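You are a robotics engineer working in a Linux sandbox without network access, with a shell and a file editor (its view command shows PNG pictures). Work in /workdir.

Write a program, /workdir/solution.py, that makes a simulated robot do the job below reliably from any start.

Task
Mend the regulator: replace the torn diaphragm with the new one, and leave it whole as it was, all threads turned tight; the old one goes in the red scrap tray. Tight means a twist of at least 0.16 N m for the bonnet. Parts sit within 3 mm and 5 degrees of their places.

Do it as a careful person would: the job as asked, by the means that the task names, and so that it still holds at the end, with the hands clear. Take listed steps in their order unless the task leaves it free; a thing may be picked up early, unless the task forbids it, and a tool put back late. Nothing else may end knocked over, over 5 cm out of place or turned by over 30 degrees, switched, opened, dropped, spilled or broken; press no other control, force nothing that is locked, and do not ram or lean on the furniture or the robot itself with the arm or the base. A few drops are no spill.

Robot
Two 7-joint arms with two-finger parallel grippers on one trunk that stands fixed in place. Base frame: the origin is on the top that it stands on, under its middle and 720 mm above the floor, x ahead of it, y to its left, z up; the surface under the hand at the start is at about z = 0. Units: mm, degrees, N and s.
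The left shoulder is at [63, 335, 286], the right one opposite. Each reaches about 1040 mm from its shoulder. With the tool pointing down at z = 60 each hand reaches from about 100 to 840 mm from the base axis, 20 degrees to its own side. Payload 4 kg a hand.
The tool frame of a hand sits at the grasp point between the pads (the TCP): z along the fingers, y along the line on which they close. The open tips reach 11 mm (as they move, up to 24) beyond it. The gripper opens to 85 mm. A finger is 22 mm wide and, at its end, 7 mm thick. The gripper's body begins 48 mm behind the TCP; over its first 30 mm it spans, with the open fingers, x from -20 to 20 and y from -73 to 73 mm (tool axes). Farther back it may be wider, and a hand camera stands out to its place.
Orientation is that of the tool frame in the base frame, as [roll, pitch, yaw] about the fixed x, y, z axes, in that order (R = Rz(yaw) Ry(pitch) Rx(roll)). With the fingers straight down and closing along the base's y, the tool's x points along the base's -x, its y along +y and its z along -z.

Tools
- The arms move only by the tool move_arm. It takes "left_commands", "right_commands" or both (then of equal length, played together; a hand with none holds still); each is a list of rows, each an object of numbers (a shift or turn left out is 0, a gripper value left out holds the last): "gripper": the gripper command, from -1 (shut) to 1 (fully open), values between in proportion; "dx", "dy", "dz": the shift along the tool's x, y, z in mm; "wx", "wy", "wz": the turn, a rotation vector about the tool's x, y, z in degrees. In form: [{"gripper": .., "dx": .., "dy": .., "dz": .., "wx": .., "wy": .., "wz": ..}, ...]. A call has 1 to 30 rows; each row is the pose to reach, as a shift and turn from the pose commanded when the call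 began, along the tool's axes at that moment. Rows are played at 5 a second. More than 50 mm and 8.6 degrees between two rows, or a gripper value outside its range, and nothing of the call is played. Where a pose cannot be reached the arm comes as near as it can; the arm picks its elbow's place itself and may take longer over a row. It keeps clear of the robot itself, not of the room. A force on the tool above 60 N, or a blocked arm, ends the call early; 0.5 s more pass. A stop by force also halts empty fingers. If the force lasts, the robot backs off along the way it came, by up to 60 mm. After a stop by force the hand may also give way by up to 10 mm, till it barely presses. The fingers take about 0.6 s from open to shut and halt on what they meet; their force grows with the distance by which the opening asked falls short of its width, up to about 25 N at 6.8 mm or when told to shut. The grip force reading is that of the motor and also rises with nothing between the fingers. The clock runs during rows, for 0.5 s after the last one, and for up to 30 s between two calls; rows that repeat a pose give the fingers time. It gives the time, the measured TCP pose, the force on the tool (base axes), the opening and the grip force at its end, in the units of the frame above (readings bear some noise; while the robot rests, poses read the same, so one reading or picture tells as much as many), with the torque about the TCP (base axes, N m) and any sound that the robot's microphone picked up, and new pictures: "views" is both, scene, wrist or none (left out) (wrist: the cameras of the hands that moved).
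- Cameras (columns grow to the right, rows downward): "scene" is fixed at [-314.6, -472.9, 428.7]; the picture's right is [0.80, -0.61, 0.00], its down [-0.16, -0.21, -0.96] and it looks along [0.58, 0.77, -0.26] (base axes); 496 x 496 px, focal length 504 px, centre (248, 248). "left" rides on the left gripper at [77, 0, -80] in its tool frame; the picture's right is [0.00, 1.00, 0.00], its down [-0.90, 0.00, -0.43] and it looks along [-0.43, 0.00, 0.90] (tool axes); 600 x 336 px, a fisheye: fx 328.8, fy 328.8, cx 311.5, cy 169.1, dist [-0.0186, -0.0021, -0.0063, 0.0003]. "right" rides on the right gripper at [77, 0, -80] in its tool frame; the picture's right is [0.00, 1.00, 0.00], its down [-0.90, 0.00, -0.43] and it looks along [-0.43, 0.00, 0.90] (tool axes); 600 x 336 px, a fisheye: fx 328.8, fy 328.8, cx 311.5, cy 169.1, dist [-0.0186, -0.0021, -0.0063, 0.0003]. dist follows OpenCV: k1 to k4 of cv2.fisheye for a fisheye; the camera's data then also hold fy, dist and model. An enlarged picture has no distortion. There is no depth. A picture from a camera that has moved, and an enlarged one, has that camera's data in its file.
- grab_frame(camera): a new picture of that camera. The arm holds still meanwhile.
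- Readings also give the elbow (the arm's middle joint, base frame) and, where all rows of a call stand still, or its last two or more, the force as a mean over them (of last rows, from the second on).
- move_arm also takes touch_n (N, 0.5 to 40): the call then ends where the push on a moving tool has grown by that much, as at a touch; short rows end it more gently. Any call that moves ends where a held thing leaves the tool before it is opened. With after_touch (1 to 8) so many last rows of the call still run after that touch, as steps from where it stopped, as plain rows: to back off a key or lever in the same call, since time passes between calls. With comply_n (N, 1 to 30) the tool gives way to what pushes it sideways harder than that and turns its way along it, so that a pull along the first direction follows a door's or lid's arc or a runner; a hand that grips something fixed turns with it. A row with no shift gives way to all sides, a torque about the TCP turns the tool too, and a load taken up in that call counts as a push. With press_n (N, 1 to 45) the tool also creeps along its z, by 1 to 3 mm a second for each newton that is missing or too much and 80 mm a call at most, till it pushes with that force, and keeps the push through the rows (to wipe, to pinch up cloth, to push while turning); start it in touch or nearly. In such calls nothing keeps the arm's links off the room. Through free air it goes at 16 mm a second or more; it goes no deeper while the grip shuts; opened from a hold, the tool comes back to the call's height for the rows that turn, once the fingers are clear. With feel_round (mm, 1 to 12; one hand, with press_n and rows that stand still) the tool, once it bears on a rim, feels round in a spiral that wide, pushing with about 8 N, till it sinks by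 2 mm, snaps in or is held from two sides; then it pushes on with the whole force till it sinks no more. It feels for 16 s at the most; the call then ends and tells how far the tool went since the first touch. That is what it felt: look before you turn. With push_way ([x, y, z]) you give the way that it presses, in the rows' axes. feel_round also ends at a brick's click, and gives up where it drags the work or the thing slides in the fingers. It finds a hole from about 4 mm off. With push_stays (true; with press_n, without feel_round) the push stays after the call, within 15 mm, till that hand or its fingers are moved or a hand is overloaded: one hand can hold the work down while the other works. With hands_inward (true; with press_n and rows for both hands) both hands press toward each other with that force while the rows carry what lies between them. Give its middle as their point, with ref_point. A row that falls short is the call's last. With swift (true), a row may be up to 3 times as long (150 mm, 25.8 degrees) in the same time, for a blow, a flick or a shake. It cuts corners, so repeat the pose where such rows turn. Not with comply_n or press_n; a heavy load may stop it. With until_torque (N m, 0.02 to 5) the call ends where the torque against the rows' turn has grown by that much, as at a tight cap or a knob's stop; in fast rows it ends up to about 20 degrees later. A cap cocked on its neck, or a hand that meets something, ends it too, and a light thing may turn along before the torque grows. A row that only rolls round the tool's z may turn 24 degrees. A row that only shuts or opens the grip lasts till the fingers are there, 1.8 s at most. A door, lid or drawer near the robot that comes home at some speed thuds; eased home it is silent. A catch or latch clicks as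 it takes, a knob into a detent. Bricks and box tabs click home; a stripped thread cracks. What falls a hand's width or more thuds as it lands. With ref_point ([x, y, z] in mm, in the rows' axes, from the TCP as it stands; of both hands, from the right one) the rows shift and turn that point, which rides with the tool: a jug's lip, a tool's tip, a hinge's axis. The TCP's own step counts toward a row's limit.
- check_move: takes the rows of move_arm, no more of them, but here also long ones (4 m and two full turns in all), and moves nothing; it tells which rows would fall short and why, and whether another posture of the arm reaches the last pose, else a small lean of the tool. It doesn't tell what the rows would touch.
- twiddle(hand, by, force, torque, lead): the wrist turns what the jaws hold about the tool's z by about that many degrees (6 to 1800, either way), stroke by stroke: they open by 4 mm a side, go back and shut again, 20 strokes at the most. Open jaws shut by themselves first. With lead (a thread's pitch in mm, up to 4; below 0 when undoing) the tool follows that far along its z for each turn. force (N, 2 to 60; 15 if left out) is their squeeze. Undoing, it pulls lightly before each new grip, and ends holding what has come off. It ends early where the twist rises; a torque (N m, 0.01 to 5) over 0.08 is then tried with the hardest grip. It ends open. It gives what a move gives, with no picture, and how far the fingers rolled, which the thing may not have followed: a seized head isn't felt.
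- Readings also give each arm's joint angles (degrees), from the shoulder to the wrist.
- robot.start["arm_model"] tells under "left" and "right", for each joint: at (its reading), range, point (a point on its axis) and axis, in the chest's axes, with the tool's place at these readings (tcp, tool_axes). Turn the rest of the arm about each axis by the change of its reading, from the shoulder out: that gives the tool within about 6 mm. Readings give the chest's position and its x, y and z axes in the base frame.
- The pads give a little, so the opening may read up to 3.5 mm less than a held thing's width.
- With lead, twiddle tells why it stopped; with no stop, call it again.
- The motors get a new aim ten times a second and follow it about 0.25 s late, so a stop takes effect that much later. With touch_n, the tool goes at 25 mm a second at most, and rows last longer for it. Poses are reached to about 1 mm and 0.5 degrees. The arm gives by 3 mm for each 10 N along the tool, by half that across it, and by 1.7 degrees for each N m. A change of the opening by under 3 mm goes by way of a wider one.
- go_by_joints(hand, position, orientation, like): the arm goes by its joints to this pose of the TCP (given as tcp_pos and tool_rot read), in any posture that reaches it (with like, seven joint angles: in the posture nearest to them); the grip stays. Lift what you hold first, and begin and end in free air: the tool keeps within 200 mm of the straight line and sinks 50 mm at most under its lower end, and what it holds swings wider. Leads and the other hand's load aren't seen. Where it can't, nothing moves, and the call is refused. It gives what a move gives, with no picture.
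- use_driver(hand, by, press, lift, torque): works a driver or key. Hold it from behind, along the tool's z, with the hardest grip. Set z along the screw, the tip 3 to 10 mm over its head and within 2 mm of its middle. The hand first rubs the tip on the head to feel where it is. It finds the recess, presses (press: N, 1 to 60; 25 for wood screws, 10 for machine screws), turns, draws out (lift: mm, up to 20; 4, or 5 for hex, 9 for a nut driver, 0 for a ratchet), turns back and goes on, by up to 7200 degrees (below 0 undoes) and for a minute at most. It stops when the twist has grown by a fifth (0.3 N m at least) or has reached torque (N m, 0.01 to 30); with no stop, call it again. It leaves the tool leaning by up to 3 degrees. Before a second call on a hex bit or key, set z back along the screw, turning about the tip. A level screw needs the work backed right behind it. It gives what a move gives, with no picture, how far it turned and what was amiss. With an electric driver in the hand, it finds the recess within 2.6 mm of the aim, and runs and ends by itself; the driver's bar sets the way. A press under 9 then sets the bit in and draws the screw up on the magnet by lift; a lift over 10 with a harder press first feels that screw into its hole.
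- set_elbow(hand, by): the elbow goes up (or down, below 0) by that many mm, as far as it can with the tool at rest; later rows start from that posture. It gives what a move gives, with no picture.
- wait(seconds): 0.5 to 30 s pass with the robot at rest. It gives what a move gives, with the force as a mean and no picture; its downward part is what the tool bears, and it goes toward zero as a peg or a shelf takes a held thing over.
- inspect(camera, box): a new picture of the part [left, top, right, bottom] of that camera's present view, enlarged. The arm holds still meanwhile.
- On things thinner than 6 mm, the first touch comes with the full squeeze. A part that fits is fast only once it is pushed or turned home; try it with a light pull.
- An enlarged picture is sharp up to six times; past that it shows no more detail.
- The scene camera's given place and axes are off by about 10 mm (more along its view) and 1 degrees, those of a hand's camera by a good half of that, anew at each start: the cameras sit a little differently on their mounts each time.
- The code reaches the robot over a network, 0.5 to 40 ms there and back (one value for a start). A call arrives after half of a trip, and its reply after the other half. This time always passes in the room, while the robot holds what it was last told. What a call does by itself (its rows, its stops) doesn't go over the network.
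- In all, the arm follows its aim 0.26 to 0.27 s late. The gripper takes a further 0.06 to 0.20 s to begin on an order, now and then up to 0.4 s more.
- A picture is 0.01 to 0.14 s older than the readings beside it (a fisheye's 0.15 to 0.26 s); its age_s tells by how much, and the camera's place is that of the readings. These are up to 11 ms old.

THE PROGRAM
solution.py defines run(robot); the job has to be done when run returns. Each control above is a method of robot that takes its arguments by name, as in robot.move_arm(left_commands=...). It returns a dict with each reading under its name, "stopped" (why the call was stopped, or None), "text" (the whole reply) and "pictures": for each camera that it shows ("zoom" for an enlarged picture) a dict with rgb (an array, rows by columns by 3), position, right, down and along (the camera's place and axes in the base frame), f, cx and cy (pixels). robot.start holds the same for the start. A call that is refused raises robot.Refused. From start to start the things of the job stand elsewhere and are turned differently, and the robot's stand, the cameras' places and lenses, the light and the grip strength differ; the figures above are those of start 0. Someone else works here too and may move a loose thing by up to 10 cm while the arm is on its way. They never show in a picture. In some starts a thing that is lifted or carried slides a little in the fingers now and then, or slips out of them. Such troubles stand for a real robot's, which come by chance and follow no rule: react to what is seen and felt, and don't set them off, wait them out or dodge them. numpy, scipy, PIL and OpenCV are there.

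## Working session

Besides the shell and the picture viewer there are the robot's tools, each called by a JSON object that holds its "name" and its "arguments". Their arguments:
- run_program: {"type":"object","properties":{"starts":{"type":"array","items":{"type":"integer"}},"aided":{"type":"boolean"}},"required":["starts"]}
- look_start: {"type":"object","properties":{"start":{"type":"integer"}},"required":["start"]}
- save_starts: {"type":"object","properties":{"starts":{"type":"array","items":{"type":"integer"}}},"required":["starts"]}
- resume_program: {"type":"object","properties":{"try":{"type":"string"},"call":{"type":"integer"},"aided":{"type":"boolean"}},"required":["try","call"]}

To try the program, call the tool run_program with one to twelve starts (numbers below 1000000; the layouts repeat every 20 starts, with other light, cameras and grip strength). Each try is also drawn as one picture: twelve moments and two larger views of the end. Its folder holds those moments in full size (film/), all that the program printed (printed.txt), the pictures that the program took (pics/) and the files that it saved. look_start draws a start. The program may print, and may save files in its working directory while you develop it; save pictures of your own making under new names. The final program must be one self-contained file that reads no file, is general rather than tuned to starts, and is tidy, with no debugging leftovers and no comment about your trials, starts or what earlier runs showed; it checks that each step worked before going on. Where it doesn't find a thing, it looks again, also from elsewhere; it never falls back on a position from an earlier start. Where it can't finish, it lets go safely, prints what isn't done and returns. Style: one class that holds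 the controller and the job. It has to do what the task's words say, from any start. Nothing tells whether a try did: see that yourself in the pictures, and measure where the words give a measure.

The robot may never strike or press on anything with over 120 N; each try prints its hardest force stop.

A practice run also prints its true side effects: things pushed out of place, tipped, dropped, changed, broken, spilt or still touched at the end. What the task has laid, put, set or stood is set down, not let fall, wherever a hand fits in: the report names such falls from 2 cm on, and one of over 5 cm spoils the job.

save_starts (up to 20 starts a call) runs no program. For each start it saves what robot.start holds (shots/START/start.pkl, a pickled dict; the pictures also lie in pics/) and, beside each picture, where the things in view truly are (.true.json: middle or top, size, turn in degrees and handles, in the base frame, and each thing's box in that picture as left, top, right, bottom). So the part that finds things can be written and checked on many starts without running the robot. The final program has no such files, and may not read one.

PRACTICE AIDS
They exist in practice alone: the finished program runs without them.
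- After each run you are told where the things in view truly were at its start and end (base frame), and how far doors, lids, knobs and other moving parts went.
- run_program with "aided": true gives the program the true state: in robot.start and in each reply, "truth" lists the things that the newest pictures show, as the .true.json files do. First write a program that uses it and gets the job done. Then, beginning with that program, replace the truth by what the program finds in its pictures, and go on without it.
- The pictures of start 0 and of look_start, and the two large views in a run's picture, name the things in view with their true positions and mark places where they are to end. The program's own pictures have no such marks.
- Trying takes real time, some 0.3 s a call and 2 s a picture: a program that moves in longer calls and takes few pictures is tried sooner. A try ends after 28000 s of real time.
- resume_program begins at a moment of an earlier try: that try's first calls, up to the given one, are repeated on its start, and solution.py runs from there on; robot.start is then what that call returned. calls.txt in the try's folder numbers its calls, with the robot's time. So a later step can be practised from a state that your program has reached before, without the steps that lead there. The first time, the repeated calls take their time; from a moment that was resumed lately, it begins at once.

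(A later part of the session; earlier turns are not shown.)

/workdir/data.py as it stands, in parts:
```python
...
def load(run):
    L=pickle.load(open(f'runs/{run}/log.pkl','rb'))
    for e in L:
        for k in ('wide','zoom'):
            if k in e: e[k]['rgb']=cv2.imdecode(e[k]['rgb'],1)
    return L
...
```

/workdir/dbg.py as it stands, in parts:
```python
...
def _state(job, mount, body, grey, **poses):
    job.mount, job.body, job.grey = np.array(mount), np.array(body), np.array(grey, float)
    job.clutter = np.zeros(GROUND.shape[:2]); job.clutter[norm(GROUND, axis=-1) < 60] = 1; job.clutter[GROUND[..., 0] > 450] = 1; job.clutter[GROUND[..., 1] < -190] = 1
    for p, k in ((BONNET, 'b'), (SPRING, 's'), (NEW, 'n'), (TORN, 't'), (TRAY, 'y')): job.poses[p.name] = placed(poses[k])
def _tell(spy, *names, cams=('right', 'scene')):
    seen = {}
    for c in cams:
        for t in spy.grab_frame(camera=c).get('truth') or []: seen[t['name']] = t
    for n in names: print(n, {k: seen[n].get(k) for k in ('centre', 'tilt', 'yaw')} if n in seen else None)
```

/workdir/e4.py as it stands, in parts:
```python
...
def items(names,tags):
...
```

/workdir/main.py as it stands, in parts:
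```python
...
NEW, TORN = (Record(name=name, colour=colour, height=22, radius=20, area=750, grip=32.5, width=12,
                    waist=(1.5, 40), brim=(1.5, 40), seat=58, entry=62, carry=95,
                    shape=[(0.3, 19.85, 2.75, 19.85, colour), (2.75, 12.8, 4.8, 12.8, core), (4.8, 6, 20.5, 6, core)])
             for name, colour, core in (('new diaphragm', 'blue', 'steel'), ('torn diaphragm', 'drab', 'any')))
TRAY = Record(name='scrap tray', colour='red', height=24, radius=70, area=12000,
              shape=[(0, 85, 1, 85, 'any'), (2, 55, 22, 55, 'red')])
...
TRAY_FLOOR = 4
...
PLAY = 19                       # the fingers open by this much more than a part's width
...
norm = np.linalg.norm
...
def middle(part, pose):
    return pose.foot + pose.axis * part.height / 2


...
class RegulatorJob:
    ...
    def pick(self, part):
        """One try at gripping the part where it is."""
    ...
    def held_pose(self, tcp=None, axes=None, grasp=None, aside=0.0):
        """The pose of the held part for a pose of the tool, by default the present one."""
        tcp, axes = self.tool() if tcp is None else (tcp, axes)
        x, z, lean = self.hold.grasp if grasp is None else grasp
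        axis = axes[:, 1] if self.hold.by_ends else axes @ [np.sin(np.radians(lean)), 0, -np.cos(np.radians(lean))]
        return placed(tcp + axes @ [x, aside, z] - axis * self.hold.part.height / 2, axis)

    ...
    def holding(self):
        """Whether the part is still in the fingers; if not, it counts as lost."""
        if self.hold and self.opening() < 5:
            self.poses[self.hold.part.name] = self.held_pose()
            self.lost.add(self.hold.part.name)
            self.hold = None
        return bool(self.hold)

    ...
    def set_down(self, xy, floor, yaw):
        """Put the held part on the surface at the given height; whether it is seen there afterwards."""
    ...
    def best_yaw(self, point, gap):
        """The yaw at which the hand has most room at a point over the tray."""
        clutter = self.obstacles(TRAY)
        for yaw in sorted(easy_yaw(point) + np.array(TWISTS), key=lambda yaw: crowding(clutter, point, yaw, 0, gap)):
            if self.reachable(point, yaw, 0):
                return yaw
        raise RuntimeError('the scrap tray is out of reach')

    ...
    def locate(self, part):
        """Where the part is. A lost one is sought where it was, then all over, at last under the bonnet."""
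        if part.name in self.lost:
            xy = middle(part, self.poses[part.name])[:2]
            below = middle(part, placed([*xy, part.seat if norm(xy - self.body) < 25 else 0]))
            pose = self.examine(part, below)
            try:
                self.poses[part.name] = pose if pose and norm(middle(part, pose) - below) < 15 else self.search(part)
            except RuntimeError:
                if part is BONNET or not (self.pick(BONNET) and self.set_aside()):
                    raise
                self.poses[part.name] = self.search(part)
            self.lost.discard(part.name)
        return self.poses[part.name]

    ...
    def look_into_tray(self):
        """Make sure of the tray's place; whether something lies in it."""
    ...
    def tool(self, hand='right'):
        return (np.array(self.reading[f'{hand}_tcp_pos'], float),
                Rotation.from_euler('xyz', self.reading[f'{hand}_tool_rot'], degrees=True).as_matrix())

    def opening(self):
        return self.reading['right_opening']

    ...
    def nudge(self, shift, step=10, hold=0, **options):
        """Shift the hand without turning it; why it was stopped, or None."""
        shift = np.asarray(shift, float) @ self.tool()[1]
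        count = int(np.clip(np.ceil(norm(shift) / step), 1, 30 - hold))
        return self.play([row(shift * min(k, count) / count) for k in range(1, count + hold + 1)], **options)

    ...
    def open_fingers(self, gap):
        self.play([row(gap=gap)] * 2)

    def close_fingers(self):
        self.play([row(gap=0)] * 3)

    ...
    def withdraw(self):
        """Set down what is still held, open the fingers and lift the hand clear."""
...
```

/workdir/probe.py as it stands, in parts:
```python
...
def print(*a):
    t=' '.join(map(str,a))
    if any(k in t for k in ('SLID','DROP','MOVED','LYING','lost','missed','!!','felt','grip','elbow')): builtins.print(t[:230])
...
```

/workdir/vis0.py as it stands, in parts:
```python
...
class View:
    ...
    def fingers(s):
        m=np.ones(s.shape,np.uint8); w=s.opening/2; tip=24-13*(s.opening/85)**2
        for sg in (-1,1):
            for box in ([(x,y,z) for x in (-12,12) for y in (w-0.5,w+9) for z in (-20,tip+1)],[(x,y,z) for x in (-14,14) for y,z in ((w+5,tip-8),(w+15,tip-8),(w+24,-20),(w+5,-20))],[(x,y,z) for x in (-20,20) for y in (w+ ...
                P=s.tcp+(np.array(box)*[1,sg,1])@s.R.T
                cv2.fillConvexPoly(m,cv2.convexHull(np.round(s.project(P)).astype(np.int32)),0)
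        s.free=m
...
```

View /workdir/t.png

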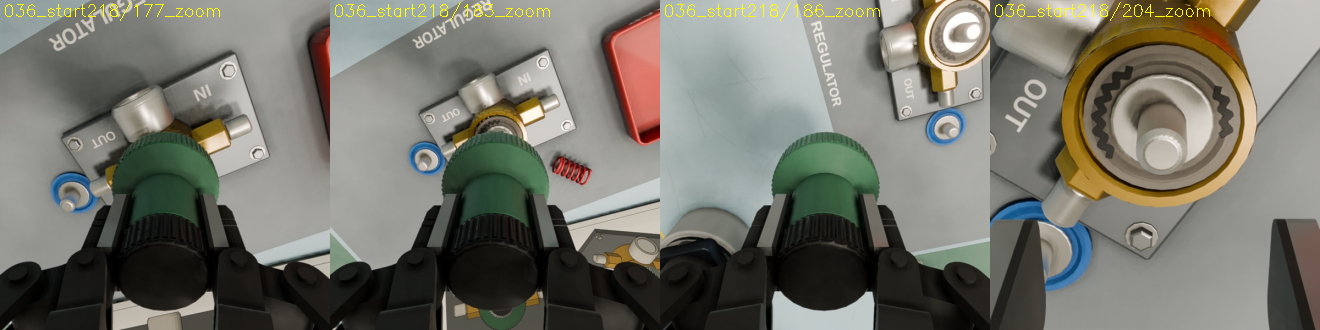

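```bash
cd /workdir; python - <<'E'
import glob,re
n=0
for f in sorted(glob.glob('runs/*/dbg.txt')):
    L=open(f).read().split('\n')
    try: i=next(k for k,l in enumerate(L) if l.startswith('> clear spring'))
    except StopIteration: continue
    m=next((l for l in L[i:] if '< measure' in l),None)
    if m is None: continue
    n+=1
    if 'measure None' in m or float(m.split()[2])>3: print(f, m.strip()[:150])
print(n)
E
```

```text
runs/014_start17/dbg.txt < measure None pose <[295.8  64.9  63. ] tilt 0 az 0> cpu 0.2
runs/020_start39/dbg.txt < measure None pose <[244.4  64.8  63. ] tilt 0 az 0> TRUE mid [315.0, 74.0, 10.0] tilt 90 err [-70.6  -9.2  73. ] age 16 cpu 0.2
runs/036_start218/dbg.txt < measure None pose <[294.9 164.1  63. ] tilt 0 az 0> TRUE mid [380.0, 211.0, 10.0] tilt 90 err [-85.1 -46.9  73. ] age 17 LK spring 0.00 cpu 0.1
94
```

```bash
cd /workdir; sed -n '/^> scrap/,/^< scrap/p' runs/036_start210/dbg.txt | cut -c1-210 | tail -48; grep "< calibrate\|< search\|< measure bonnet" runs/036_start210/dbg.txt | cut -c1-160;  grep "< locate" runs/036_start210/dbg.txt | cut -c1-100
```

```text
        < see_held None pose <[295.  113.9  58. ] tilt 0 az -43> TRUE mid [296.0, 114.0, 69.0] tilt 1 err [-1.  -0.1 -0. ] age 0 grasp [-0.6 21.9  0.3] askew False cpu 0.0
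      < take_hold None pose <[295.  113.9  58. ] tilt 0 az -43> TRUE mid [296.0, 114.0, 69.0] tilt 1 err [-1.  -0.1 -0. ] age 0 grasp [-0.6 21.9  0.3] askew False cpu 0.0
    < grip True cpu 0.4
  < pick True cpu 0.4
  > set_down [320.9 281.4] 4 -112.85
    > carry [320.9 281.4] 22 -112.85
      > lift 
        #198 move n4 {'touch_n': 12} t241.6 [296.1, 113.9, 111.3] [-179.9, -0.2, 47.4] F[0.2, 0.1, -1.0] T0.0 op12.0 
        #199 move n4  t243.0 [296.0, 114.3, 127.4] [-179.9, -0.2, 47.5] F[1.0, -0.3, 0.3] T0.03 op12.0 
        > check_hold 
          > see_held 
          < see_held None pose <[295.6 113.9  94.5] tilt 0 az 3> TRUE mid [296.0, 114.0, 106.0] tilt 1 err [-0.4 -0.1 -0.5] age 0 grasp [-0.6 21.9  0.3] askew False cpu 0.0
        < check_hold True pose <[295.6 113.9  94.5] tilt 0 az 3> TRUE mid [296.0, 114.0, 106.0] tilt 1 err [-0.4 -0.1 -0.5] age 0 grasp [-0.6 21.9  0.3] askew False cpu 0.0
      < lift True cpu 0.0
      > travel [321.1 281.9 128. ] -112.85
        #201 move n13  t246.2 [321.1, 280.7, 126.4] [179.7, 0.3, 67.1] F[-0.4, -0.1, -0.1] T-0.01 op12.0 
      < travel True cpu 0.0
      > check_hold 
        > see_held 
        < see_held None pose <[320.9 279.9  93.5] tilt 1 az 94> TRUE mid [321.0, 281.0, 105.0] tilt 1 err [-0.1 -1.  -0.5] age 0 grasp [-0.6 21.9  0.3] askew False cpu 0.0
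      < check_hold True pose <[320.9 279.9  93.5] tilt 1 az 94> TRUE mid [321.0, 281.0, 105.0] tilt 1 err [-0.1 -1.  -0.5] age 0 grasp [-0.6 21.9  0.3] askew False cpu 0.0
      #202 move n2  t247.1 [321.6, 282.0, 128.2] [-179.9, 0.0, 67.1] F[0.1, -0.2, -0.6] T0.01 op12.0 
      #203 move n17 {'touch_n': 4} t251.1 [320.7, 282.4, 56.2] [180.0, 0.0, 67.1] F[0.6, 0.2, 0.4] T-0.02 op12.0 
      > check_hold 
        > see_held 
        < see_held None pose <[320.4 281.8  23.3] tilt 0 az 67> TRUE mid [321.0, 282.0, 34.0] tilt 1 err [-0.5 -0.2  0.3] age 0 grasp [-0.6 21.9  0.3] askew False cpu 0.0
      < check_hold True pose <[320.4 281.8  23.3] tilt 0 az 67> TRUE mid [321.0, 282.0, 34.0] tilt 1 err [-0.5 -0.2  0.3] age 0 grasp [-0.6 21.9  0.3] askew False cpu 0.0
    < carry True cpu 0.0
    #204 move n2 {'touch_n': 3} t252.0 [322.0, 282.0, 48.8] [-179.9, -0.1, 67.1] F[-0.2, -0.2, 0.1] T0.03 op12.0 
    #205 move n13 {'touch_n': 2.5} t254.7 [321.7, 282.6, 36.8] [-179.9, 0.0, 67.1] F[-0.2, -1.0, 0.6] T0.0 op12.0 ['TOUCH']
    > let_go 68
      #206 move n2  t256.0 [322.1, 281.4, 36.8] [-179.9, 0.0, 67.1] F[0.1, -1.3, 0.3] T0.01 op31.6 
      #207 move n1  t256.8 [323.2, 281.7, 68.3] [180.0, -0.1, 67.1] F[0.2, 0.5, 0.5] T0.0 op31.6 
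      #208 move n3  t257.9 [323.1, 281.9, 67.9] [-179.9, 0.0, 67.1] F[0.2, -0.4, -0.2] T-0.03 op31.6 
    < let_go None cpu 0.0
    > measure torn diaphragm
      #209 inspect pic29
    < measure 0.95 pose <[322.1 281.4   4. ] tilt 0 az 0> TRUE mid [322.0, 282.0, 15.0] tilt 0 err [ 0.1 -0.6  0. ] age 0 LK torn 0.96 cpu 0.2
  < set_down True cpu 0.2
  > look_into_tray 
    #211 move n4  t259.5 [321.4, 281.4, 190.0] [-179.9, 0.0, 67.1] F[0.1, -0.5, -0.8] T-0.01 op31.6 
    > travel [320.9 281.4 190. ] -112.85
      #213 move n3  t260.7 [321.3, 281.3, 189.8] [-179.9, 0.0, 67.0] F[-0.6, -0.3, 0.2] T-0.01 op85.3 
    < travel True cpu 0.0
    #214 grab_frame pic30
foreign area 1003
  < look_into_tray True LK scrap 0.86 cpu 0.1
< scrap None cpu 0.9
  < calibrate True mount [ 2.8 -1.2 12.3 -0.2  0.8 -0.4] body [295.5 114.5] grey [125. 124. 123.] TRUE [295.0, 115.0, 88.0] cpu 4.8
  < search <[321.4 280.7   0. ] tilt 0 az 0> pose <[321.4 280.7   0. ] tilt 0 az 0> cpu 0.3
  < search <[360.  120.1   0. ] tilt 0 az 0> pose <[360.  120.1   0. ] tilt 0 az 0> TRUE mid [360.0, 121.0, 11.0] tilt 0 err [-0.  -0.9  0. ] age 0 cpu 1.7
  < locate <[180.1  80.9   0. ] tilt 0 az 0> cpu 0.0
  < locate <[295.5 114.5  63. ] tilt 0 az 0> cpu 0.0
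    < locate <[295.5 114.5  63. ] tilt 0 az 0> cpu 0.0
  < locate <[310.8 -15.9   0. ] tilt 0 az 0> cpu 0.0
    < locate <[295.5 114.5  58. ] tilt 0 az 0> cpu 0.0
    < locate <[360.  120.1   0. ] tilt 0 az 0> cpu 0.0
    < locate <[310.8 -15.9   0. ] tilt 0 az 0> cpu 0.0
    < locate <[180.1  80.9   0. ] tilt 0 az 0> cpu 0.0
```

```bash
cd /workdir; cat > rA.py <<'E'

def _SCRIPT(job, spy):
    _state(job, [2.8,-1.2,12.3,-0.2,0.8,-0.4], [295.5,114.5], [125,124,123], b=[180.1,80.9,0], s=[310.8,-15.9,0], n=[360,120.1,0], t=[321,281,94], y=[321.4,280.7,0])
    job.open_fingers(30); job.close_fingers(); _tell(spy, 'torn diaphragm')
    if _REPICK:
        job.lost.add(TORN.name)
        print(job.look_into_tray())
        for _ in range(4):
            if job.pick(TORN):
                tray = job.poses[TRAY.name].foot[:2]
                print(job.set_down(tray, TRAY_FLOOR, job.best_yaw([*tray, TRAY_FLOOR + TORN.grip], TORN.width + PLAY))); break
    job.withdraw()
_REPICK = False
E
cat main.py dbg.py rA.py > solution.py
```

```text
(no output)
```

{"name": "resume_program", "arguments": {"try": "036_start210", "call": 202, "aided": true}}

```text
start 210: the program ran to its end; ended at 254 s after 8 calls; force stops 0; side effects: rg torn was dropped, not set down; picture: runs/037_start210/film.png
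truly, at the start (base frame, mm): diaphragm middle [360.0, 121.0, 11.0], turned 158.0 degrees; bonnet middle [295.0, 115.0, 88.0], turned -90.0 degrees; red scrap tray top [320.0, 280.0, 4.0], turned -90.0 degrees; dust cap middle [595.0, 650.0, 355.0], turned 0.0 degrees; regulator leaflet middle [573.0, 79.0, 133.0], turned -91.0 degrees; pulse sensor middle [230.0, -180.0, 28.0], turned -90.0 degrees; gas meter middle [660.0, 635.0, 220.0], turned 0.0 degrees; scrap tray middle [320.0, 280.0, 12.0], turned -90.0 degrees; yellow hose plug middle [144.0, 482.0, 8.0], turned -90.0 degrees; yellow hose plug middle [144.0, 538.0, 8.0], turned -90.0 degrees; green hose plug middle [144.0, 590.0, 8.0], turned -90.0 degrees
truly, at the end (base frame, mm): diaphragm middle [360.0, 121.0, 11.0], turned 158.0 degrees; range spring middle [311.0, -15.0, 20.0], turned -70.0 degrees; bonnet middle [180.0, 81.0, 37.0], turned 41.0 degrees; torn diaphragm middle [322.0, 281.0, 15.0], turned -72.0 degrees; red scrap tray top [320.0, 280.0, 4.0], turned -90.0 degrees; scrap tray middle [320.0, 280.0, 12.0], turned -90.0 degrees; regulator leaflet middle [573.0, 79.0, 133.0], turned -91.0 degrees; yellow hose plug middle [144.0, 482.0, 8.0], turned -90.0 degrees; dust cap middle [595.0, 650.0, 355.0], turned 0.0 degrees; yellow hose plug middle [144.0, 538.0, 8.0], turned -90.0 degrees; green hose plug middle [144.0, 590.0, 8.0], turned -90.0 degrees; yellow hose middle [43.0, 510.0, 4.0]
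torn diaphragm {'centre': [322.0, 281.0, 15.0], 'tilt': 0, 'yaw': -72.0}
calls 6 pics 2 clock 253.5
```

```bash
cd /workdir; sed -i 's/_REPICK = False/_REPICK = True/' rA.py; cat main.py dbg.py rA.py > solution.py
```

```text
(no output)
```

{"name": "resume_program", "arguments": {"try": "036_start210", "call": 202, "aided": true}}

```text
start 210: the program ran to its end; ended at 304 s after 56 calls; force stops 0; side effects: none; picture: runs/038_start210/film.png
truly, at the start (base frame, mm): diaphragm middle [360.0, 121.0, 11.0], turned 158.0 degrees; bonnet middle [295.0, 115.0, 88.0], turned -90.0 degrees; red scrap tray top [320.0, 280.0, 4.0], turned -90.0 degrees; dust cap middle [595.0, 650.0, 355.0], turned 0.0 degrees; regulator leaflet middle [573.0, 79.0, 133.0], turned -91.0 degrees; pulse sensor middle [230.0, -180.0, 28.0], turned -90.0 degrees; gas meter middle [660.0, 635.0, 220.0], turned 0.0 degrees; scrap tray middle [320.0, 280.0, 12.0], turned -90.0 degrees; yellow hose plug middle [144.0, 482.0, 8.0], turned -90.0 degrees; yellow hose plug middle [144.0, 538.0, 8.0], turned -90.0 degrees; green hose plug middle [144.0, 590.0, 8.0], turned -90.0 degrees
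truly, at the end (base frame, mm): diaphragm middle [360.0, 121.0, 11.0], turned 158.0 degrees; range spring middle [311.0, -15.0, 20.0], turned -70.0 degrees; bonnet middle [180.0, 81.0, 37.0], turned 41.0 degrees; torn diaphragm middle [324.0, 282.0, 15.0], turned -102.0 degrees; red scrap tray top [321.0, 279.0, 4.0], turned -90.0 degrees; scrap tray middle [321.0, 279.0, 12.0], turned -90.0 degrees; regulator leaflet middle [573.0, 79.0, 133.0], turned -91.0 degrees; yellow hose plug middle [144.0, 482.0, 8.0], turned -90.0 degrees; dust cap middle [595.0, 650.0, 355.0], turned 0.0 degrees; yellow hose plug middle [144.0, 538.0, 8.0], turned -90.0 degrees; green hose plug middle [144.0, 590.0, 8.0], turned -90.0 degrees; yellow hose middle [43.0, 510.0, 4.0]
torn diaphragm {'centre': [322.0, 281.0, 15.0], 'tilt': 0, 'yaw': -72.0}
True
True
calls 54 pics 10 clock 303.9
```

```bash
cd /workdir; python - <<'E'
s=open('main.py').read()
old="""        if self.hold and self.opening() < 5:
            self.poses[self.hold.part.name] = self.held_pose()
"""
new="""        if self.hold and self.opening() < 5:
            print(f'The {self.hold.part.name} slipped out of the fingers.')
            self.poses[self.hold.part.name] = self.held_pose()
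"""
assert old in s; s=s.replace(old,new)
old="""        if part.name in self.lost:
            xy = middle(part, self.poses[part.name])[:2]
"""
new="""        if part.name in self.lost:
            print(f'The {part.name} is sought anew.')
            xy = middle(part, self.poses[part.name])[:2]
"""
assert old in s; s=s.replace(old,new)
open('main.py','w').write(s)
E
awk 'length>120' main.py; python -m pyflakes main.py 2>/dev/null; python -c "import ast;ast.parse(open('main.py').read())"; grep -n "truth\|open(\|pickle\|debug" main.py; cp main.py main_v38.py; cp main.py solution.py
```

```text
123:def in_the_open(pose):
1275:        for detour in ([], [in_the_open(start), in_the_open(path[0])]):
```

{"name": "run_program", "arguments": {"starts": [120,121,122,123,124,125,126,127,128,129]}}

```text
start 120: the program ran to its end; ended at 494 s after 374 calls; force stops 0; side effects: none; picture: runs/039_start120/film.png
truly, at the start (base frame, mm): diaphragm middle [77.0, 70.0, 11.0], turned -137.0 degrees; bonnet middle [295.0, 65.0, 88.0], turned -90.0 degrees; red scrap tray top [320.0, 230.0, 4.0], turned -90.0 degrees; dust cap middle [595.0, 600.0, 355.0], turned 0.0 degrees; gas meter middle [660.0, 585.0, 220.0], turned 0.0 degrees; dust cap middle [725.0, 600.0, 355.0], turned 0.0 degrees; regulator leaflet middle [593.0, 140.0, 133.0], turned -92.0 degrees; scrap tray middle [320.0, 230.0, 12.0], turned -90.0 degrees; pulse sensor middle [230.0, -230.0, 28.0], turned -90.0 degrees
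truly, at the end (base frame, mm): bonnet middle [295.0, 65.0, 88.0], turned 33.0 degrees; torn diaphragm middle [321.0, 232.0, 15.0], turned -99.0 degrees; red scrap tray top [320.0, 230.0, 4.0], turned -90.0 degrees; scrap tray middle [320.0, 230.0, 12.0], turned -90.0 degrees; dust cap middle [595.0, 600.0, 355.0], turned 0.0 degrees; regulator leaflet middle [593.0, 140.0, 133.0], turned -92.0 degrees; pulse sensor middle [230.0, -230.0, 28.0], turned -90.0 degrees
The bonnet was tightened with 0.30 N m.
The regulator is mended.

start 121: the program ran to its end; ended at 508 s after 395 calls; force stops 0; side effects: none; picture: runs/039_start121/film.png
truly, at the start (base frame, mm): diaphragm middle [363.0, 86.0, 11.0], turned 114.0 degrees; bonnet middle [295.0, 65.0, 88.0], turned -90.0 degrees; red scrap tray top [320.0, 230.0, 4.0], turned -90.0 degrees; regulator leaflet middle [566.0, 82.0, 133.0], turned -89.0 degrees; scrap tray middle [320.0, 230.0, 12.0], turned -90.0 degrees; dust cap middle [595.0, 600.0, 355.0], turned 0.0 degrees; pulse sensor middle [230.0, -230.0, 28.0], turned -90.0 degrees
truly, at the end (base frame, mm): diaphragm middle [294.0, 65.0, 69.0], turned 150.0 degrees; bonnet middle [295.0, 65.0, 88.0], turned 34.0 degrees; torn diaphragm middle [320.0, 233.0, 15.0], turned -81.0 degrees; red scrap tray top [320.0, 230.0, 4.0], turned -90.0 degrees; scrap tray middle [320.0, 230.0, 12.0], turned -90.0 degrees; regulator leaflet middle [566.0, 82.0, 133.0], turned -89.0 degrees; dust cap middle [595.0, 600.0, 355.0], turned 0.0 degrees; pulse sensor middle [230.0, -230.0, 28.0], turned -90.0 degrees
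The bonnet was tightened with 0.29 N m.
The regulator is mended.

start 122: the program ran to its end; ended at 510 s after 393 calls; force stops 0; side effects: none; picture: runs/039_start122/film.png
truly, at the start (base frame, mm): diaphragm middle [208.0, 169.0, 11.0], turned 81.0 degrees; bonnet middle [215.0, 55.0, 88.0], turned 180.0 degrees; red scrap tray top [380.0, 30.0, 4.0], turned -180.0 degrees; scrap tray middle [380.0, 30.0, 12.0], turned -180.0 degrees; regulator leaflet middle [155.0, -163.0, 133.0], turned -180.0 degrees; dust cap middle [750.0, -245.0, 355.0], turned -90.0 degrees; yellow hose plug middle [582.0, 206.0, 8.0], turned -180.0 degrees; yellow hose middle [610.0, 307.0, 4.0]
truly, at the end (base frame, mm): diaphragm middle [215.0, 56.0, 69.0], turned 91.0 degrees; bonnet middle [215.0, 55.0, 88.0], turned -62.0 degrees; torn diaphragm middle [381.0, 32.0, 15.0], turned 145.0 degrees; red scrap tray top [380.0, 30.0, 4.0], turned 180.0 degrees; regulator leaflet middle [155.0, -163.0, 133.0], turned -180.0 degrees; scrap tray middle [380.0, 30.0, 12.0], turned 180.0 degrees; pulse sensor middle [-80.0, 120.0, 28.0], turned -180.0 degrees
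The bonnet was tightened with 0.28 N m.
The regulator is mended.

start 123: the program ran to its end; ended at 504 s after 393 calls; force stops 0; side effects: none; picture: runs/039_start123/film.png
truly, at the start (base frame, mm): diaphragm middle [224.0, 46.0, 11.0], turned -174.0 degrees; bonnet middle [295.0, 115.0, 88.0], turned -90.0 degrees; red scrap tray top [320.0, 280.0, 4.0], turned -90.0 degrees; gas meter middle [660.0, 635.0, 220.0], turned 0.0 degrees; regulator leaflet middle [540.0, 197.0, 133.0], turned -94.0 degrees; dust cap middle [725.0, 650.0, 355.0], turned 0.0 degrees; pulse sensor middle [230.0, -180.0, 28.0], turned -90.0 degrees; scrap tray middle [320.0, 280.0, 12.0], turned -90.0 degrees
truly, at the end (base frame, mm): diaphragm middle [295.0, 115.0, 69.0], turned 166.0 degrees; bonnet middle [295.0, 115.0, 88.0], turned 33.0 degrees; torn diaphragm middle [321.0, 280.0, 15.0], turned -100.0 degrees; red scrap tray top [320.0, 280.0, 4.0], turned -90.0 degrees; regulator leaflet middle [540.0, 197.0, 133.0], turned -94.0 degrees; scrap tray middle [320.0, 280.0, 12.0], turned -90.0 degrees; pulse sensor middle [230.0, -180.0, 28.0], turned -90.0 degrees
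The bonnet was tightened with 0.28 N m.
The regulator is mended.

start 124: the program ran to its end; ended at 539 s after 411 calls; force stops 0; side effects: none; picture: runs/039_start124/film.png
truly, at the start (base frame, mm): diaphragm middle [87.0, -29.0, 11.0], turned 158.0 degrees; bonnet middle [245.0, 165.0, 88.0], turned -90.0 degrees; red scrap tray top [270.0, 330.0, 4.0], turned -90.0 degrees; regulator leaflet middle [538.0, 181.0, 133.0], turned -90.0 degrees; gas meter middle [610.0, 685.0, 220.0], turned 0.0 degrees; pulse sensor middle [180.0, -130.0, 28.0], turned -90.0 degrees; scrap tray middle [270.0, 330.0, 12.0], turned -90.0 degrees; turbine meter leaflet middle [534.0, -350.0, 133.0], turned -90.0 degrees
truly, at the end (base frame, mm): diaphragm middle [245.0, 166.0, 69.0], turned -112.0 degrees; bonnet middle [245.0, 165.0, 88.0], turned 30.0 degrees; torn diaphragm middle [271.0, 332.0, 15.0], turned -73.0 degrees; red scrap tray top [270.0, 330.0, 4.0], turned -90.0 degrees; scrap tray middle [270.0, 330.0, 12.0], turned -90.0 degrees; regulator leaflet middle [538.0, 181.0, 133.0], turned -90.0 degrees; pulse sensor middle [180.0, -130.0, 28.0], turned -90.0 degrees
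The bonnet was tightened with 0.29 N m.
The regulator is mended.

start 125: the program ran to its end; ended at 532 s after 415 calls; force stops 0; side effects: none; picture: runs/039_start125/film.png
truly, at the start (base frame, mm): diaphragm middle [160.0, -12.0, 11.0], turned -180.0 degrees; bonnet middle [295.0, 65.0, 88.0], turned -90.0 degrees; red scrap tray top [320.0, 230.0, 4.0], turned -90.0 degrees; regulator leaflet middle [553.0, 111.0, 133.0], turned -74.0 degrees; scrap tray middle [320.0, 230.0, 12.0], turned -90.0 degrees; pulse sensor middle [230.0, -230.0, 28.0], turned -90.0 degrees; dust cap middle [595.0, 600.0, 355.0], turned 0.0 degrees; yellow hose plug middle [144.0, 432.0, 8.0], turned -90.0 degrees
truly, at the end (base frame, mm): diaphragm middle [295.0, 65.0, 69.0], turned -178.0 degrees; bonnet middle [295.0, 65.0, 88.0], turned 21.0 degrees; torn diaphragm middle [321.0, 233.0, 15.0], turned -100.0 degrees; red scrap tray top [320.0, 230.0, 4.0], turned -90.0 degrees; regulator leaflet middle [553.0, 111.0, 133.0], turned -74.0 degrees; scrap tray middle [320.0, 230.0, 12.0], turned -90.0 degrees; dust cap middle [595.0, 600.0, 355.0], turned 0.0 degrees; pulse sensor middle [230.0, -230.0, 28.0], turned -90.0 degrees
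The bonnet was tightened with 0.27 N m.
The regulator is mended.

start 126: the program ran to its end; ended at 498 s after 379 calls; force stops 0; side effects: none; picture: runs/039_start126/film.png
truly, at the start (base frame, mm): diaphragm middle [181.0, 10.0, 11.0], turned 87.0 degrees; bonnet middle [295.0, 65.0, 88.0], turned -90.0 degrees; red scrap tray top [320.0, 230.0, 4.0], turned -90.0 degrees; dust cap middle [595.0, 600.0, 355.0], turned 0.0 degrees; gas meter middle [660.0, 585.0, 220.0], turned 0.0 degrees; dust cap middle [725.0, 600.0, 355.0], turned 0.0 degrees; regulator leaflet middle [547.0, 43.0, 133.0], turned -74.0 degrees; pulse sensor middle [230.0, -230.0, 28.0], turned -90.0 degrees; scrap tray middle [320.0, 230.0, 12.0], turned -90.0 degrees
truly, at the end (base frame, mm): diaphragm middle [296.0, 65.0, 69.0], turned 61.0 degrees; bonnet middle [295.0, 65.0, 88.0], turned 53.0 degrees; torn diaphragm middle [321.0, 231.0, 15.0], turned -84.0 degrees; red scrap tray top [320.0, 230.0, 4.0], turned -90.0 degrees; regulator leaflet middle [547.0, 43.0, 133.0], turned -74.0 degrees; scrap tray middle [320.0, 230.0, 12.0], turned -90.0 degrees; dust cap middle [595.0, 600.0, 355.0], turned 0.0 degrees; pulse sensor middle [230.0, -230.0, 28.0], turned -90.0 degrees
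The bonnet was tightened with 0.27 N m.
The regulator is mended.

start 127: the program ran to its end; ended at 544 s after 425 calls; force stops 0; side effects: none; picture: runs/039_start127/film.png
truly, at the start (base frame, mm): diaphragm middle [233.0, -138.0, 11.0], turned -175.0 degrees; bonnet middle [295.0, 65.0, 88.0], turned -90.0 degrees; red scrap tray top [320.0, 230.0, 4.0], turned -90.0 degrees; scrap tray middle [320.0, 230.0, 12.0], turned -90.0 degrees; dust cap middle [595.0, 600.0, 355.0], turned 0.0 degrees; regulator leaflet middle [611.0, 29.0, 133.0], turned -93.0 degrees; pulse sensor middle [230.0, -230.0, 28.0], turned -90.0 degrees; yellow hose plug middle [144.0, 432.0, 8.0], turned -90.0 degrees
truly, at the end (base frame, mm): diaphragm middle [295.0, 65.0, 69.0], turned -164.0 degrees; bonnet middle [295.0, 65.0, 88.0], turned 40.0 degrees; torn diaphragm middle [319.0, 230.0, 15.0], turned -99.0 degrees; red scrap tray top [320.0, 230.0, 4.0], turned -90.0 degrees; scrap tray middle [320.0, 230.0, 12.0], turned -90.0 degrees; dust cap middle [595.0, 600.0, 355.0], turned 0.0 degrees; regulator leaflet middle [611.0, 29.0, 133.0], turned -93.0 degrees; pulse sensor middle [230.0, -230.0, 28.0], turned -90.0 degrees
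The bonnet was tightened with 0.29 N m.
The regulator is mended.

start 128: the program ran to its end; ended at 522 s after 395 calls; force stops 0; side effects: none; picture: runs/039_start128/film.png
truly, at the start (base frame, mm): diaphragm middle [80.0, -19.0, 11.0], turned 89.0 degrees; bonnet middle [245.0, 115.0, 88.0], turned -90.0 degrees; red scrap tray top [270.0, 280.0, 4.0], turned -90.0 degrees; regulator leaflet middle [481.0, 190.0, 133.0], turned -82.0 degrees; scrap tray middle [270.0, 280.0, 12.0], turned -90.0 degrees; dust cap middle [545.0, 650.0, 355.0], turned 0.0 degrees; pulse sensor middle [180.0, -180.0, 28.0], turned -90.0 degrees
truly, at the end (base frame, mm): diaphragm middle [245.0, 115.0, 69.0], turned 161.0 degrees; bonnet middle [245.0, 115.0, 88.0], turned 37.0 degrees; torn diaphragm middle [270.0, 282.0, 15.0], turned -71.0 degrees; red scrap tray top [270.0, 281.0, 4.0], turned -90.0 degrees; regulator leaflet middle [481.0, 190.0, 133.0], turned -82.0 degrees; dust cap middle [545.0, 650.0, 355.0], turned 0.0 degrees; scrap tray middle [270.0, 281.0, 12.0], turned -90.0 degrees; pulse sensor middle [180.0, -180.0, 28.0], turned -90.0 degrees; dust cap middle [675.0, 650.0, 355.0], turned 0.0 degrees
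The bonnet was tightened with 0.29 N m.
The regulator is mended.

start 129: the program ran to its end; ended at 623 s after 498 calls; force stops 0; side effects: none; picture: runs/039_start129/film.png
truly, at the start (base frame, mm): diaphragm middle [288.0, -120.0, 11.0], turned -61.0 degrees; bonnet middle [245.0, 65.0, 88.0], turned -90.0 degrees; red scrap tray top [270.0, 230.0, 4.0], turned -90.0 degrees; dust cap middle [545.0, 600.0, 355.0], turned 0.0 degrees; regulator leaflet middle [482.0, 97.0, 133.0], turned -80.0 degrees; gas meter middle [610.0, 585.0, 220.0], turned 0.0 degrees; scrap tray middle [270.0, 230.0, 12.0], turned -90.0 degrees; pulse sensor middle [180.0, -230.0, 28.0], turned -90.0 degrees
truly, at the end (base frame, mm): diaphragm middle [246.0, 65.0, 69.0], turned -68.0 degrees; bonnet middle [245.0, 65.0, 88.0], turned 35.0 degrees; torn diaphragm middle [272.0, 233.0, 15.0], turned -100.0 degrees; red scrap tray top [270.0, 230.0, 4.0], turned -90.0 degrees; dust cap middle [545.0, 600.0, 355.0], turned 0.0 degrees; regulator leaflet middle [482.0, 97.0, 133.0], turned -80.0 degrees; scrap tray middle [270.0, 230.0, 12.0], turned -90.0 degrees; pulse sensor middle [180.0, -230.0, 28.0], turned -90.0 degrees; gas meter middle [610.0, 585.0, 220.0], turned 0.0 degrees
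The bonnet slipped out of the fingers.
The bonnet is sought anew.
The bonnet was tightened with 0.30 N m.
The regulator is mended.
```

```bash
cd /workdir; python - <<'E'
import glob,json,numpy as np,cv2,re
from PIL import Image, ImageDraw
# for each try: the last looks down at the open body (diaphragm seated, spring seated) and the last picture
axis={120:(295,65),121:(295,65),122:(215,55),123:(295,115),124:(245,165),125:(295,65),126:(295,65),127:(295,65),128:(245,115),129:(245,65)}
rows=[]
for s,a in axis.items():
    fs=sorted(glob.glob(f'runs/039_start{s}/pics/*_zoom.png'),key=lambda f:int(f.split('/')[-1].split('_')[0]))
    info=[]
    for f in fs:
        j=json.load(open(f[:-3]+'json')); p=np.array(j['position']); al=np.array(j['along'])
        info.append((f,p,al,j['f']))
    def hits(z,lo,hi):
        out=[]
        for f,p,al,ff in info:
            if abs(p[2]-hi)<6 and 60<np.linalg.norm(p[:2]-a)<95: out.append(f)
        return out
    d=hits(69,0,58+22+42+80)[-1:]; sp=hits(83,0,63+40+42+80)[-1:]
    rows.append((s,d+sp+[fs[-1]]))
W=200
im=Image.new('RGB',(W*6,W*5))
for k,(s,fs) in enumerate(rows):
    for i,f in enumerate(fs):
        t=Image.open(f).convert('RGB').resize((W,W)); ImageDraw.Draw(t).text((3,3),f'{s} '+f.split('/')[-1][:3],fill=(255,255,0))
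        im.paste(t,((k%2*3+i)*W,k//2*W))
im.save('t.png')
E
for s in 120 121 122 123 124 125 126 127 128 129; do echo $s $(cat runs/039_start$s/printed.txt | tr '\n' ' '); done
```

```text
120 The bonnet was tightened with 0.30 N m. The regulator is mended.
121 The bonnet was tightened with 0.29 N m. The regulator is mended.
122 The bonnet was tightened with 0.28 N m. The regulator is mended.
123 The bonnet was tightened with 0.28 N m. The regulator is mended.
124 The bonnet was tightened with 0.29 N m. The regulator is mended.
125 The bonnet was tightened with 0.27 N m. The regulator is mended.
126 The bonnet was tightened with 0.27 N m. The regulator is mended.
127 The bonnet was tightened with 0.29 N m. The regulator is mended.
128 The bonnet was tightened with 0.29 N m. The regulator is mended.
129 The bonnet slipped out of the fingers. The bonnet is sought anew. The bonnet was tightened with 0.30 N m. The regulator is mended.
```

View /workdir/t.png

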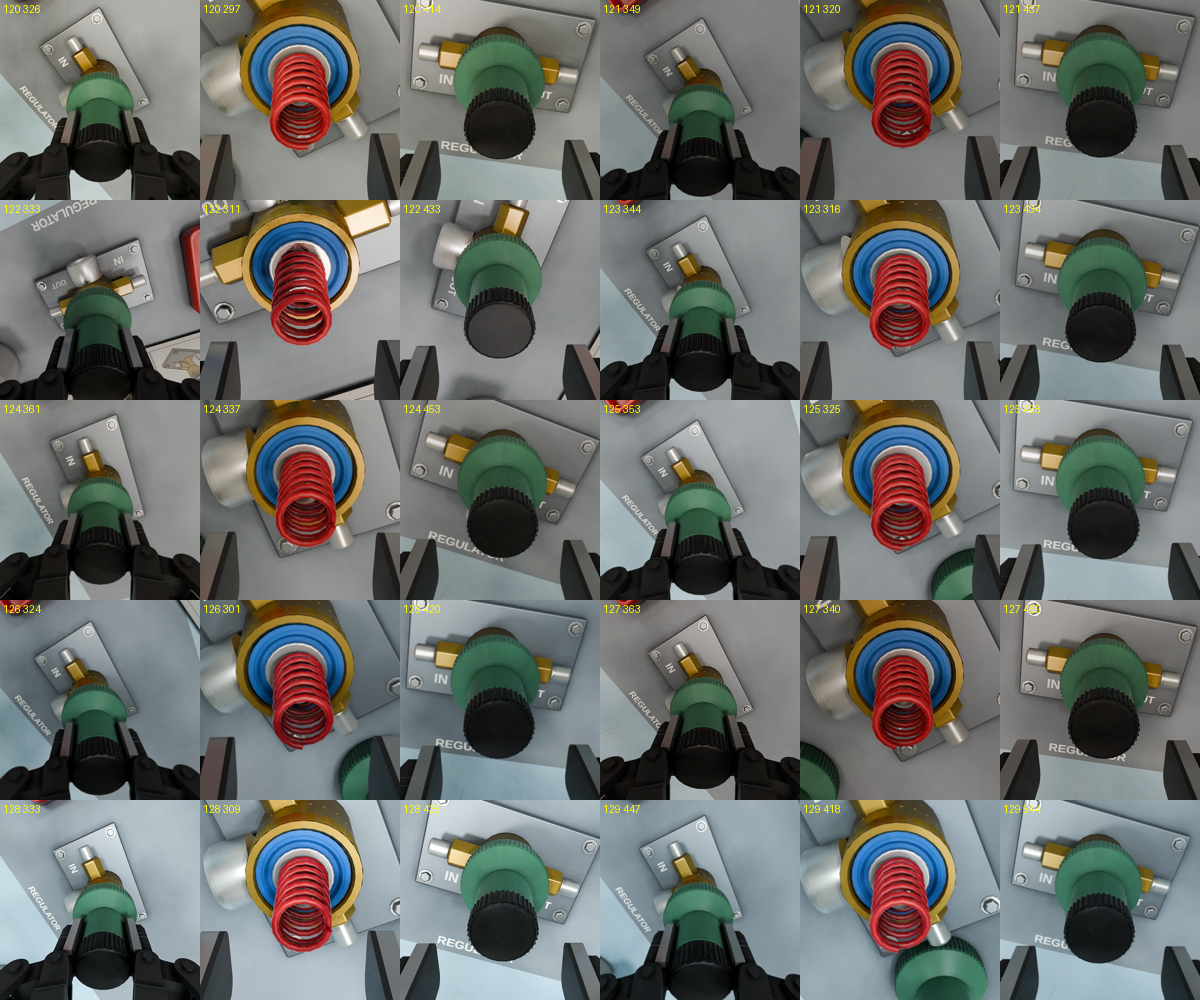

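View /workdir/runs/039_start129/film.png

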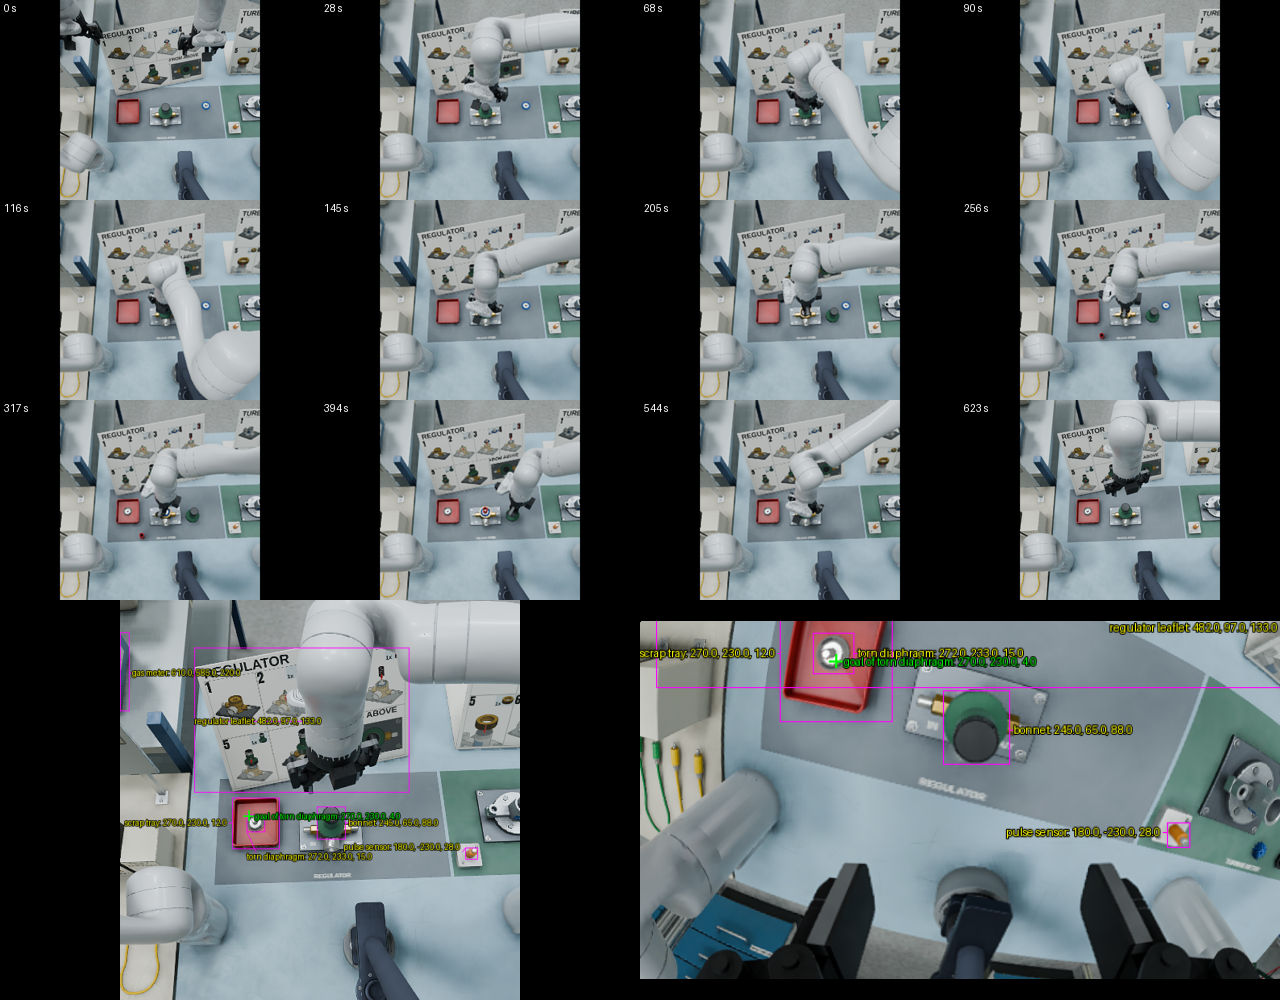

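```bash
cd /workdir; cat > rB.py <<'E'

def _SCRIPT(job, spy):
    def tell():
        seen = {}
        for c in ('right', 'scene'):
            r = spy.grab_frame(camera=c)
            for t in r.get('truth') or []: seen[t['name']] = t
        print(job.reading['clock'], job.tool()[0], {n: (seen[n]['centre'], seen[n].get('tilt')) for n in ('range spring', 'bonnet') if n in seen})
    tell()
    for _ in range(6):
        job.nudge([0, 0, 8], step=8); tell()
E
cat main.py dbg.py rB.py > solution.py
```

```text
(no output)
```

{"name": "resume_program", "arguments": {"try": "036_start218", "call": 153, "aided": true}}

```text
start 218: the program ran to its end; ended at 203 s after 22 calls; force stops 0; side effects: rg bonnet is still touched; picture: runs/040_start218/film.png
truly, at the start (base frame, mm): diaphragm middle [301.0, 75.0, 11.0], turned 74.0 degrees; bonnet middle [295.0, 165.0, 88.0], turned -90.0 degrees; red scrap tray top [320.0, 330.0, 4.0], turned -90.0 degrees; dust cap middle [595.0, 700.0, 355.0], turned 0.0 degrees; regulator leaflet middle [550.0, 202.0, 133.0], turned -97.0 degrees; gas meter middle [660.0, 685.0, 220.0], turned 0.0 degrees; dust cap middle [725.0, 700.0, 355.0], turned 0.0 degrees; pulse sensor middle [230.0, -130.0, 28.0], turned -90.0 degrees; scrap tray middle [320.0, 330.0, 12.0], turned -90.0 degrees
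truly, at the end (base frame, mm): diaphragm middle [301.0, 75.0, 11.0], turned 74.0 degrees; range spring middle [295.0, 165.0, 83.0], turned -90.0 degrees; bonnet middle [295.0, 163.0, 172.0], turned 142.0 degrees; torn diaphragm middle [295.0, 165.0, 69.0], turned -90.0 degrees; red scrap tray top [320.0, 330.0, 4.0], turned -90.0 degrees; scrap tray middle [320.0, 330.0, 12.0], turned -90.0 degrees; regulator leaflet middle [550.0, 202.0, 133.0], turned -97.0 degrees; pulse sensor middle [230.0, -130.0, 28.0], turned -90.0 degrees; dust cap middle [595.0, 700.0, 355.0], turned 0.0 degrees; yellow hose plug middle [144.0, 532.0, 8.0], turned -90.0 degrees
197.2 [294.  163.6 142. ] {'range spring': ([295.0, 165.0, 83.0], 0), 'bonnet': ([294.0, 164.0, 124.0], 0)}
198.1 [293.1 164.3 150.4] {'range spring': ([295.0, 165.0, 83.0], 0), 'bonnet': ([293.0, 164.0, 132.0], 0)}
199.0 [293.1 163.7 158.3] {'range spring': ([295.0, 165.0, 83.0], 0), 'bonnet': ([293.0, 164.0, 140.0], 0)}
199.9 [293.8 164.  166.4] {'range spring': ([295.0, 165.0, 83.0], 0), 'bonnet': ([293.0, 164.0, 148.0], 0)}
200.8 [293.2 164.1 175.9] {'range spring': ([295.0, 165.0, 83.0], 0), 'bonnet': ([293.0, 164.0, 157.0], 0)}
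201.6 [293.9 162.7 182.5] {'range spring': ([295.0, 165.0, 83.0], 0), 'bonnet': ([294.0, 163.0, 164.0], 0)}
202.5 [294.5 163.2 190.7] {'range spring': ([295.0, 165.0, 83.0], 0), 'bonnet': ([295.0, 163.0, 172.0], 0)}
calls 20 pics 14 clock 202.5
```

{"name": "resume_program", "arguments": {"try": "036_start218", "call": 154, "aided": true}}

```text
start 218: the program ran to its end; ended at 204 s after 22 calls; force stops 0; side effects: rg bonnet is still touched; picture: runs/041_start218/film.png
truly, at the start (base frame, mm): diaphragm middle [301.0, 75.0, 11.0], turned 74.0 degrees; bonnet middle [295.0, 165.0, 88.0], turned -90.0 degrees; red scrap tray top [320.0, 330.0, 4.0], turned -90.0 degrees; dust cap middle [595.0, 700.0, 355.0], turned 0.0 degrees; regulator leaflet middle [550.0, 202.0, 133.0], turned -97.0 degrees; gas meter middle [660.0, 685.0, 220.0], turned 0.0 degrees; dust cap middle [725.0, 700.0, 355.0], turned 0.0 degrees; pulse sensor middle [230.0, -130.0, 28.0], turned -90.0 degrees; scrap tray middle [320.0, 330.0, 12.0], turned -90.0 degrees
truly, at the end (base frame, mm): diaphragm middle [301.0, 75.0, 11.0], turned 74.0 degrees; range spring middle [295.0, 165.0, 83.0], turned -90.0 degrees; bonnet middle [294.0, 162.0, 213.0], turned 142.0 degrees; torn diaphragm middle [295.0, 165.0, 69.0], turned -90.0 degrees; red scrap tray top [320.0, 330.0, 4.0], turned -90.0 degrees; scrap tray middle [320.0, 330.0, 12.0], turned -90.0 degrees; regulator leaflet middle [550.0, 202.0, 133.0], turned -97.0 degrees; pulse sensor middle [230.0, -130.0, 28.0], turned -90.0 degrees; dust cap middle [595.0, 700.0, 355.0], turned 0.0 degrees
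198.8 [294.7 164.4 183.6] {'range spring': ([295.0, 165.0, 83.0], 0), 'bonnet': ([295.0, 164.0, 165.0], 0)}
199.7 [294.1 165.  190.9] {'range spring': ([295.0, 165.0, 83.0], 0), 'bonnet': ([294.0, 165.0, 173.0], 0)}
200.6 [294.7 164.4 199.9] {'range spring': ([295.0, 165.0, 83.0], 0), 'bonnet': ([295.0, 165.0, 181.0], 0)}
201.5 [294.4 163.8 207.8] {'range spring': ([295.0, 165.0, 83.0], 0), 'bonnet': ([294.0, 164.0, 189.0], 0)}
202.3 [294.5 163.7 215.3] {'range spring': ([295.0, 165.0, 83.0], 0), 'bonnet': ([294.0, 164.0, 197.0], 0)}
203.2 [294.9 162.8 223.5] {'range spring': ([295.0, 165.0, 83.0], 0), 'bonnet': ([295.0, 163.0, 205.0], 0)}
204.1 [294.4 162.3 231.7] {'range spring': ([295.0, 165.0, 83.0], 0), 'bonnet': ([294.0, 162.0, 213.0], 0)}
calls 20 pics 14 clock 204.1
```

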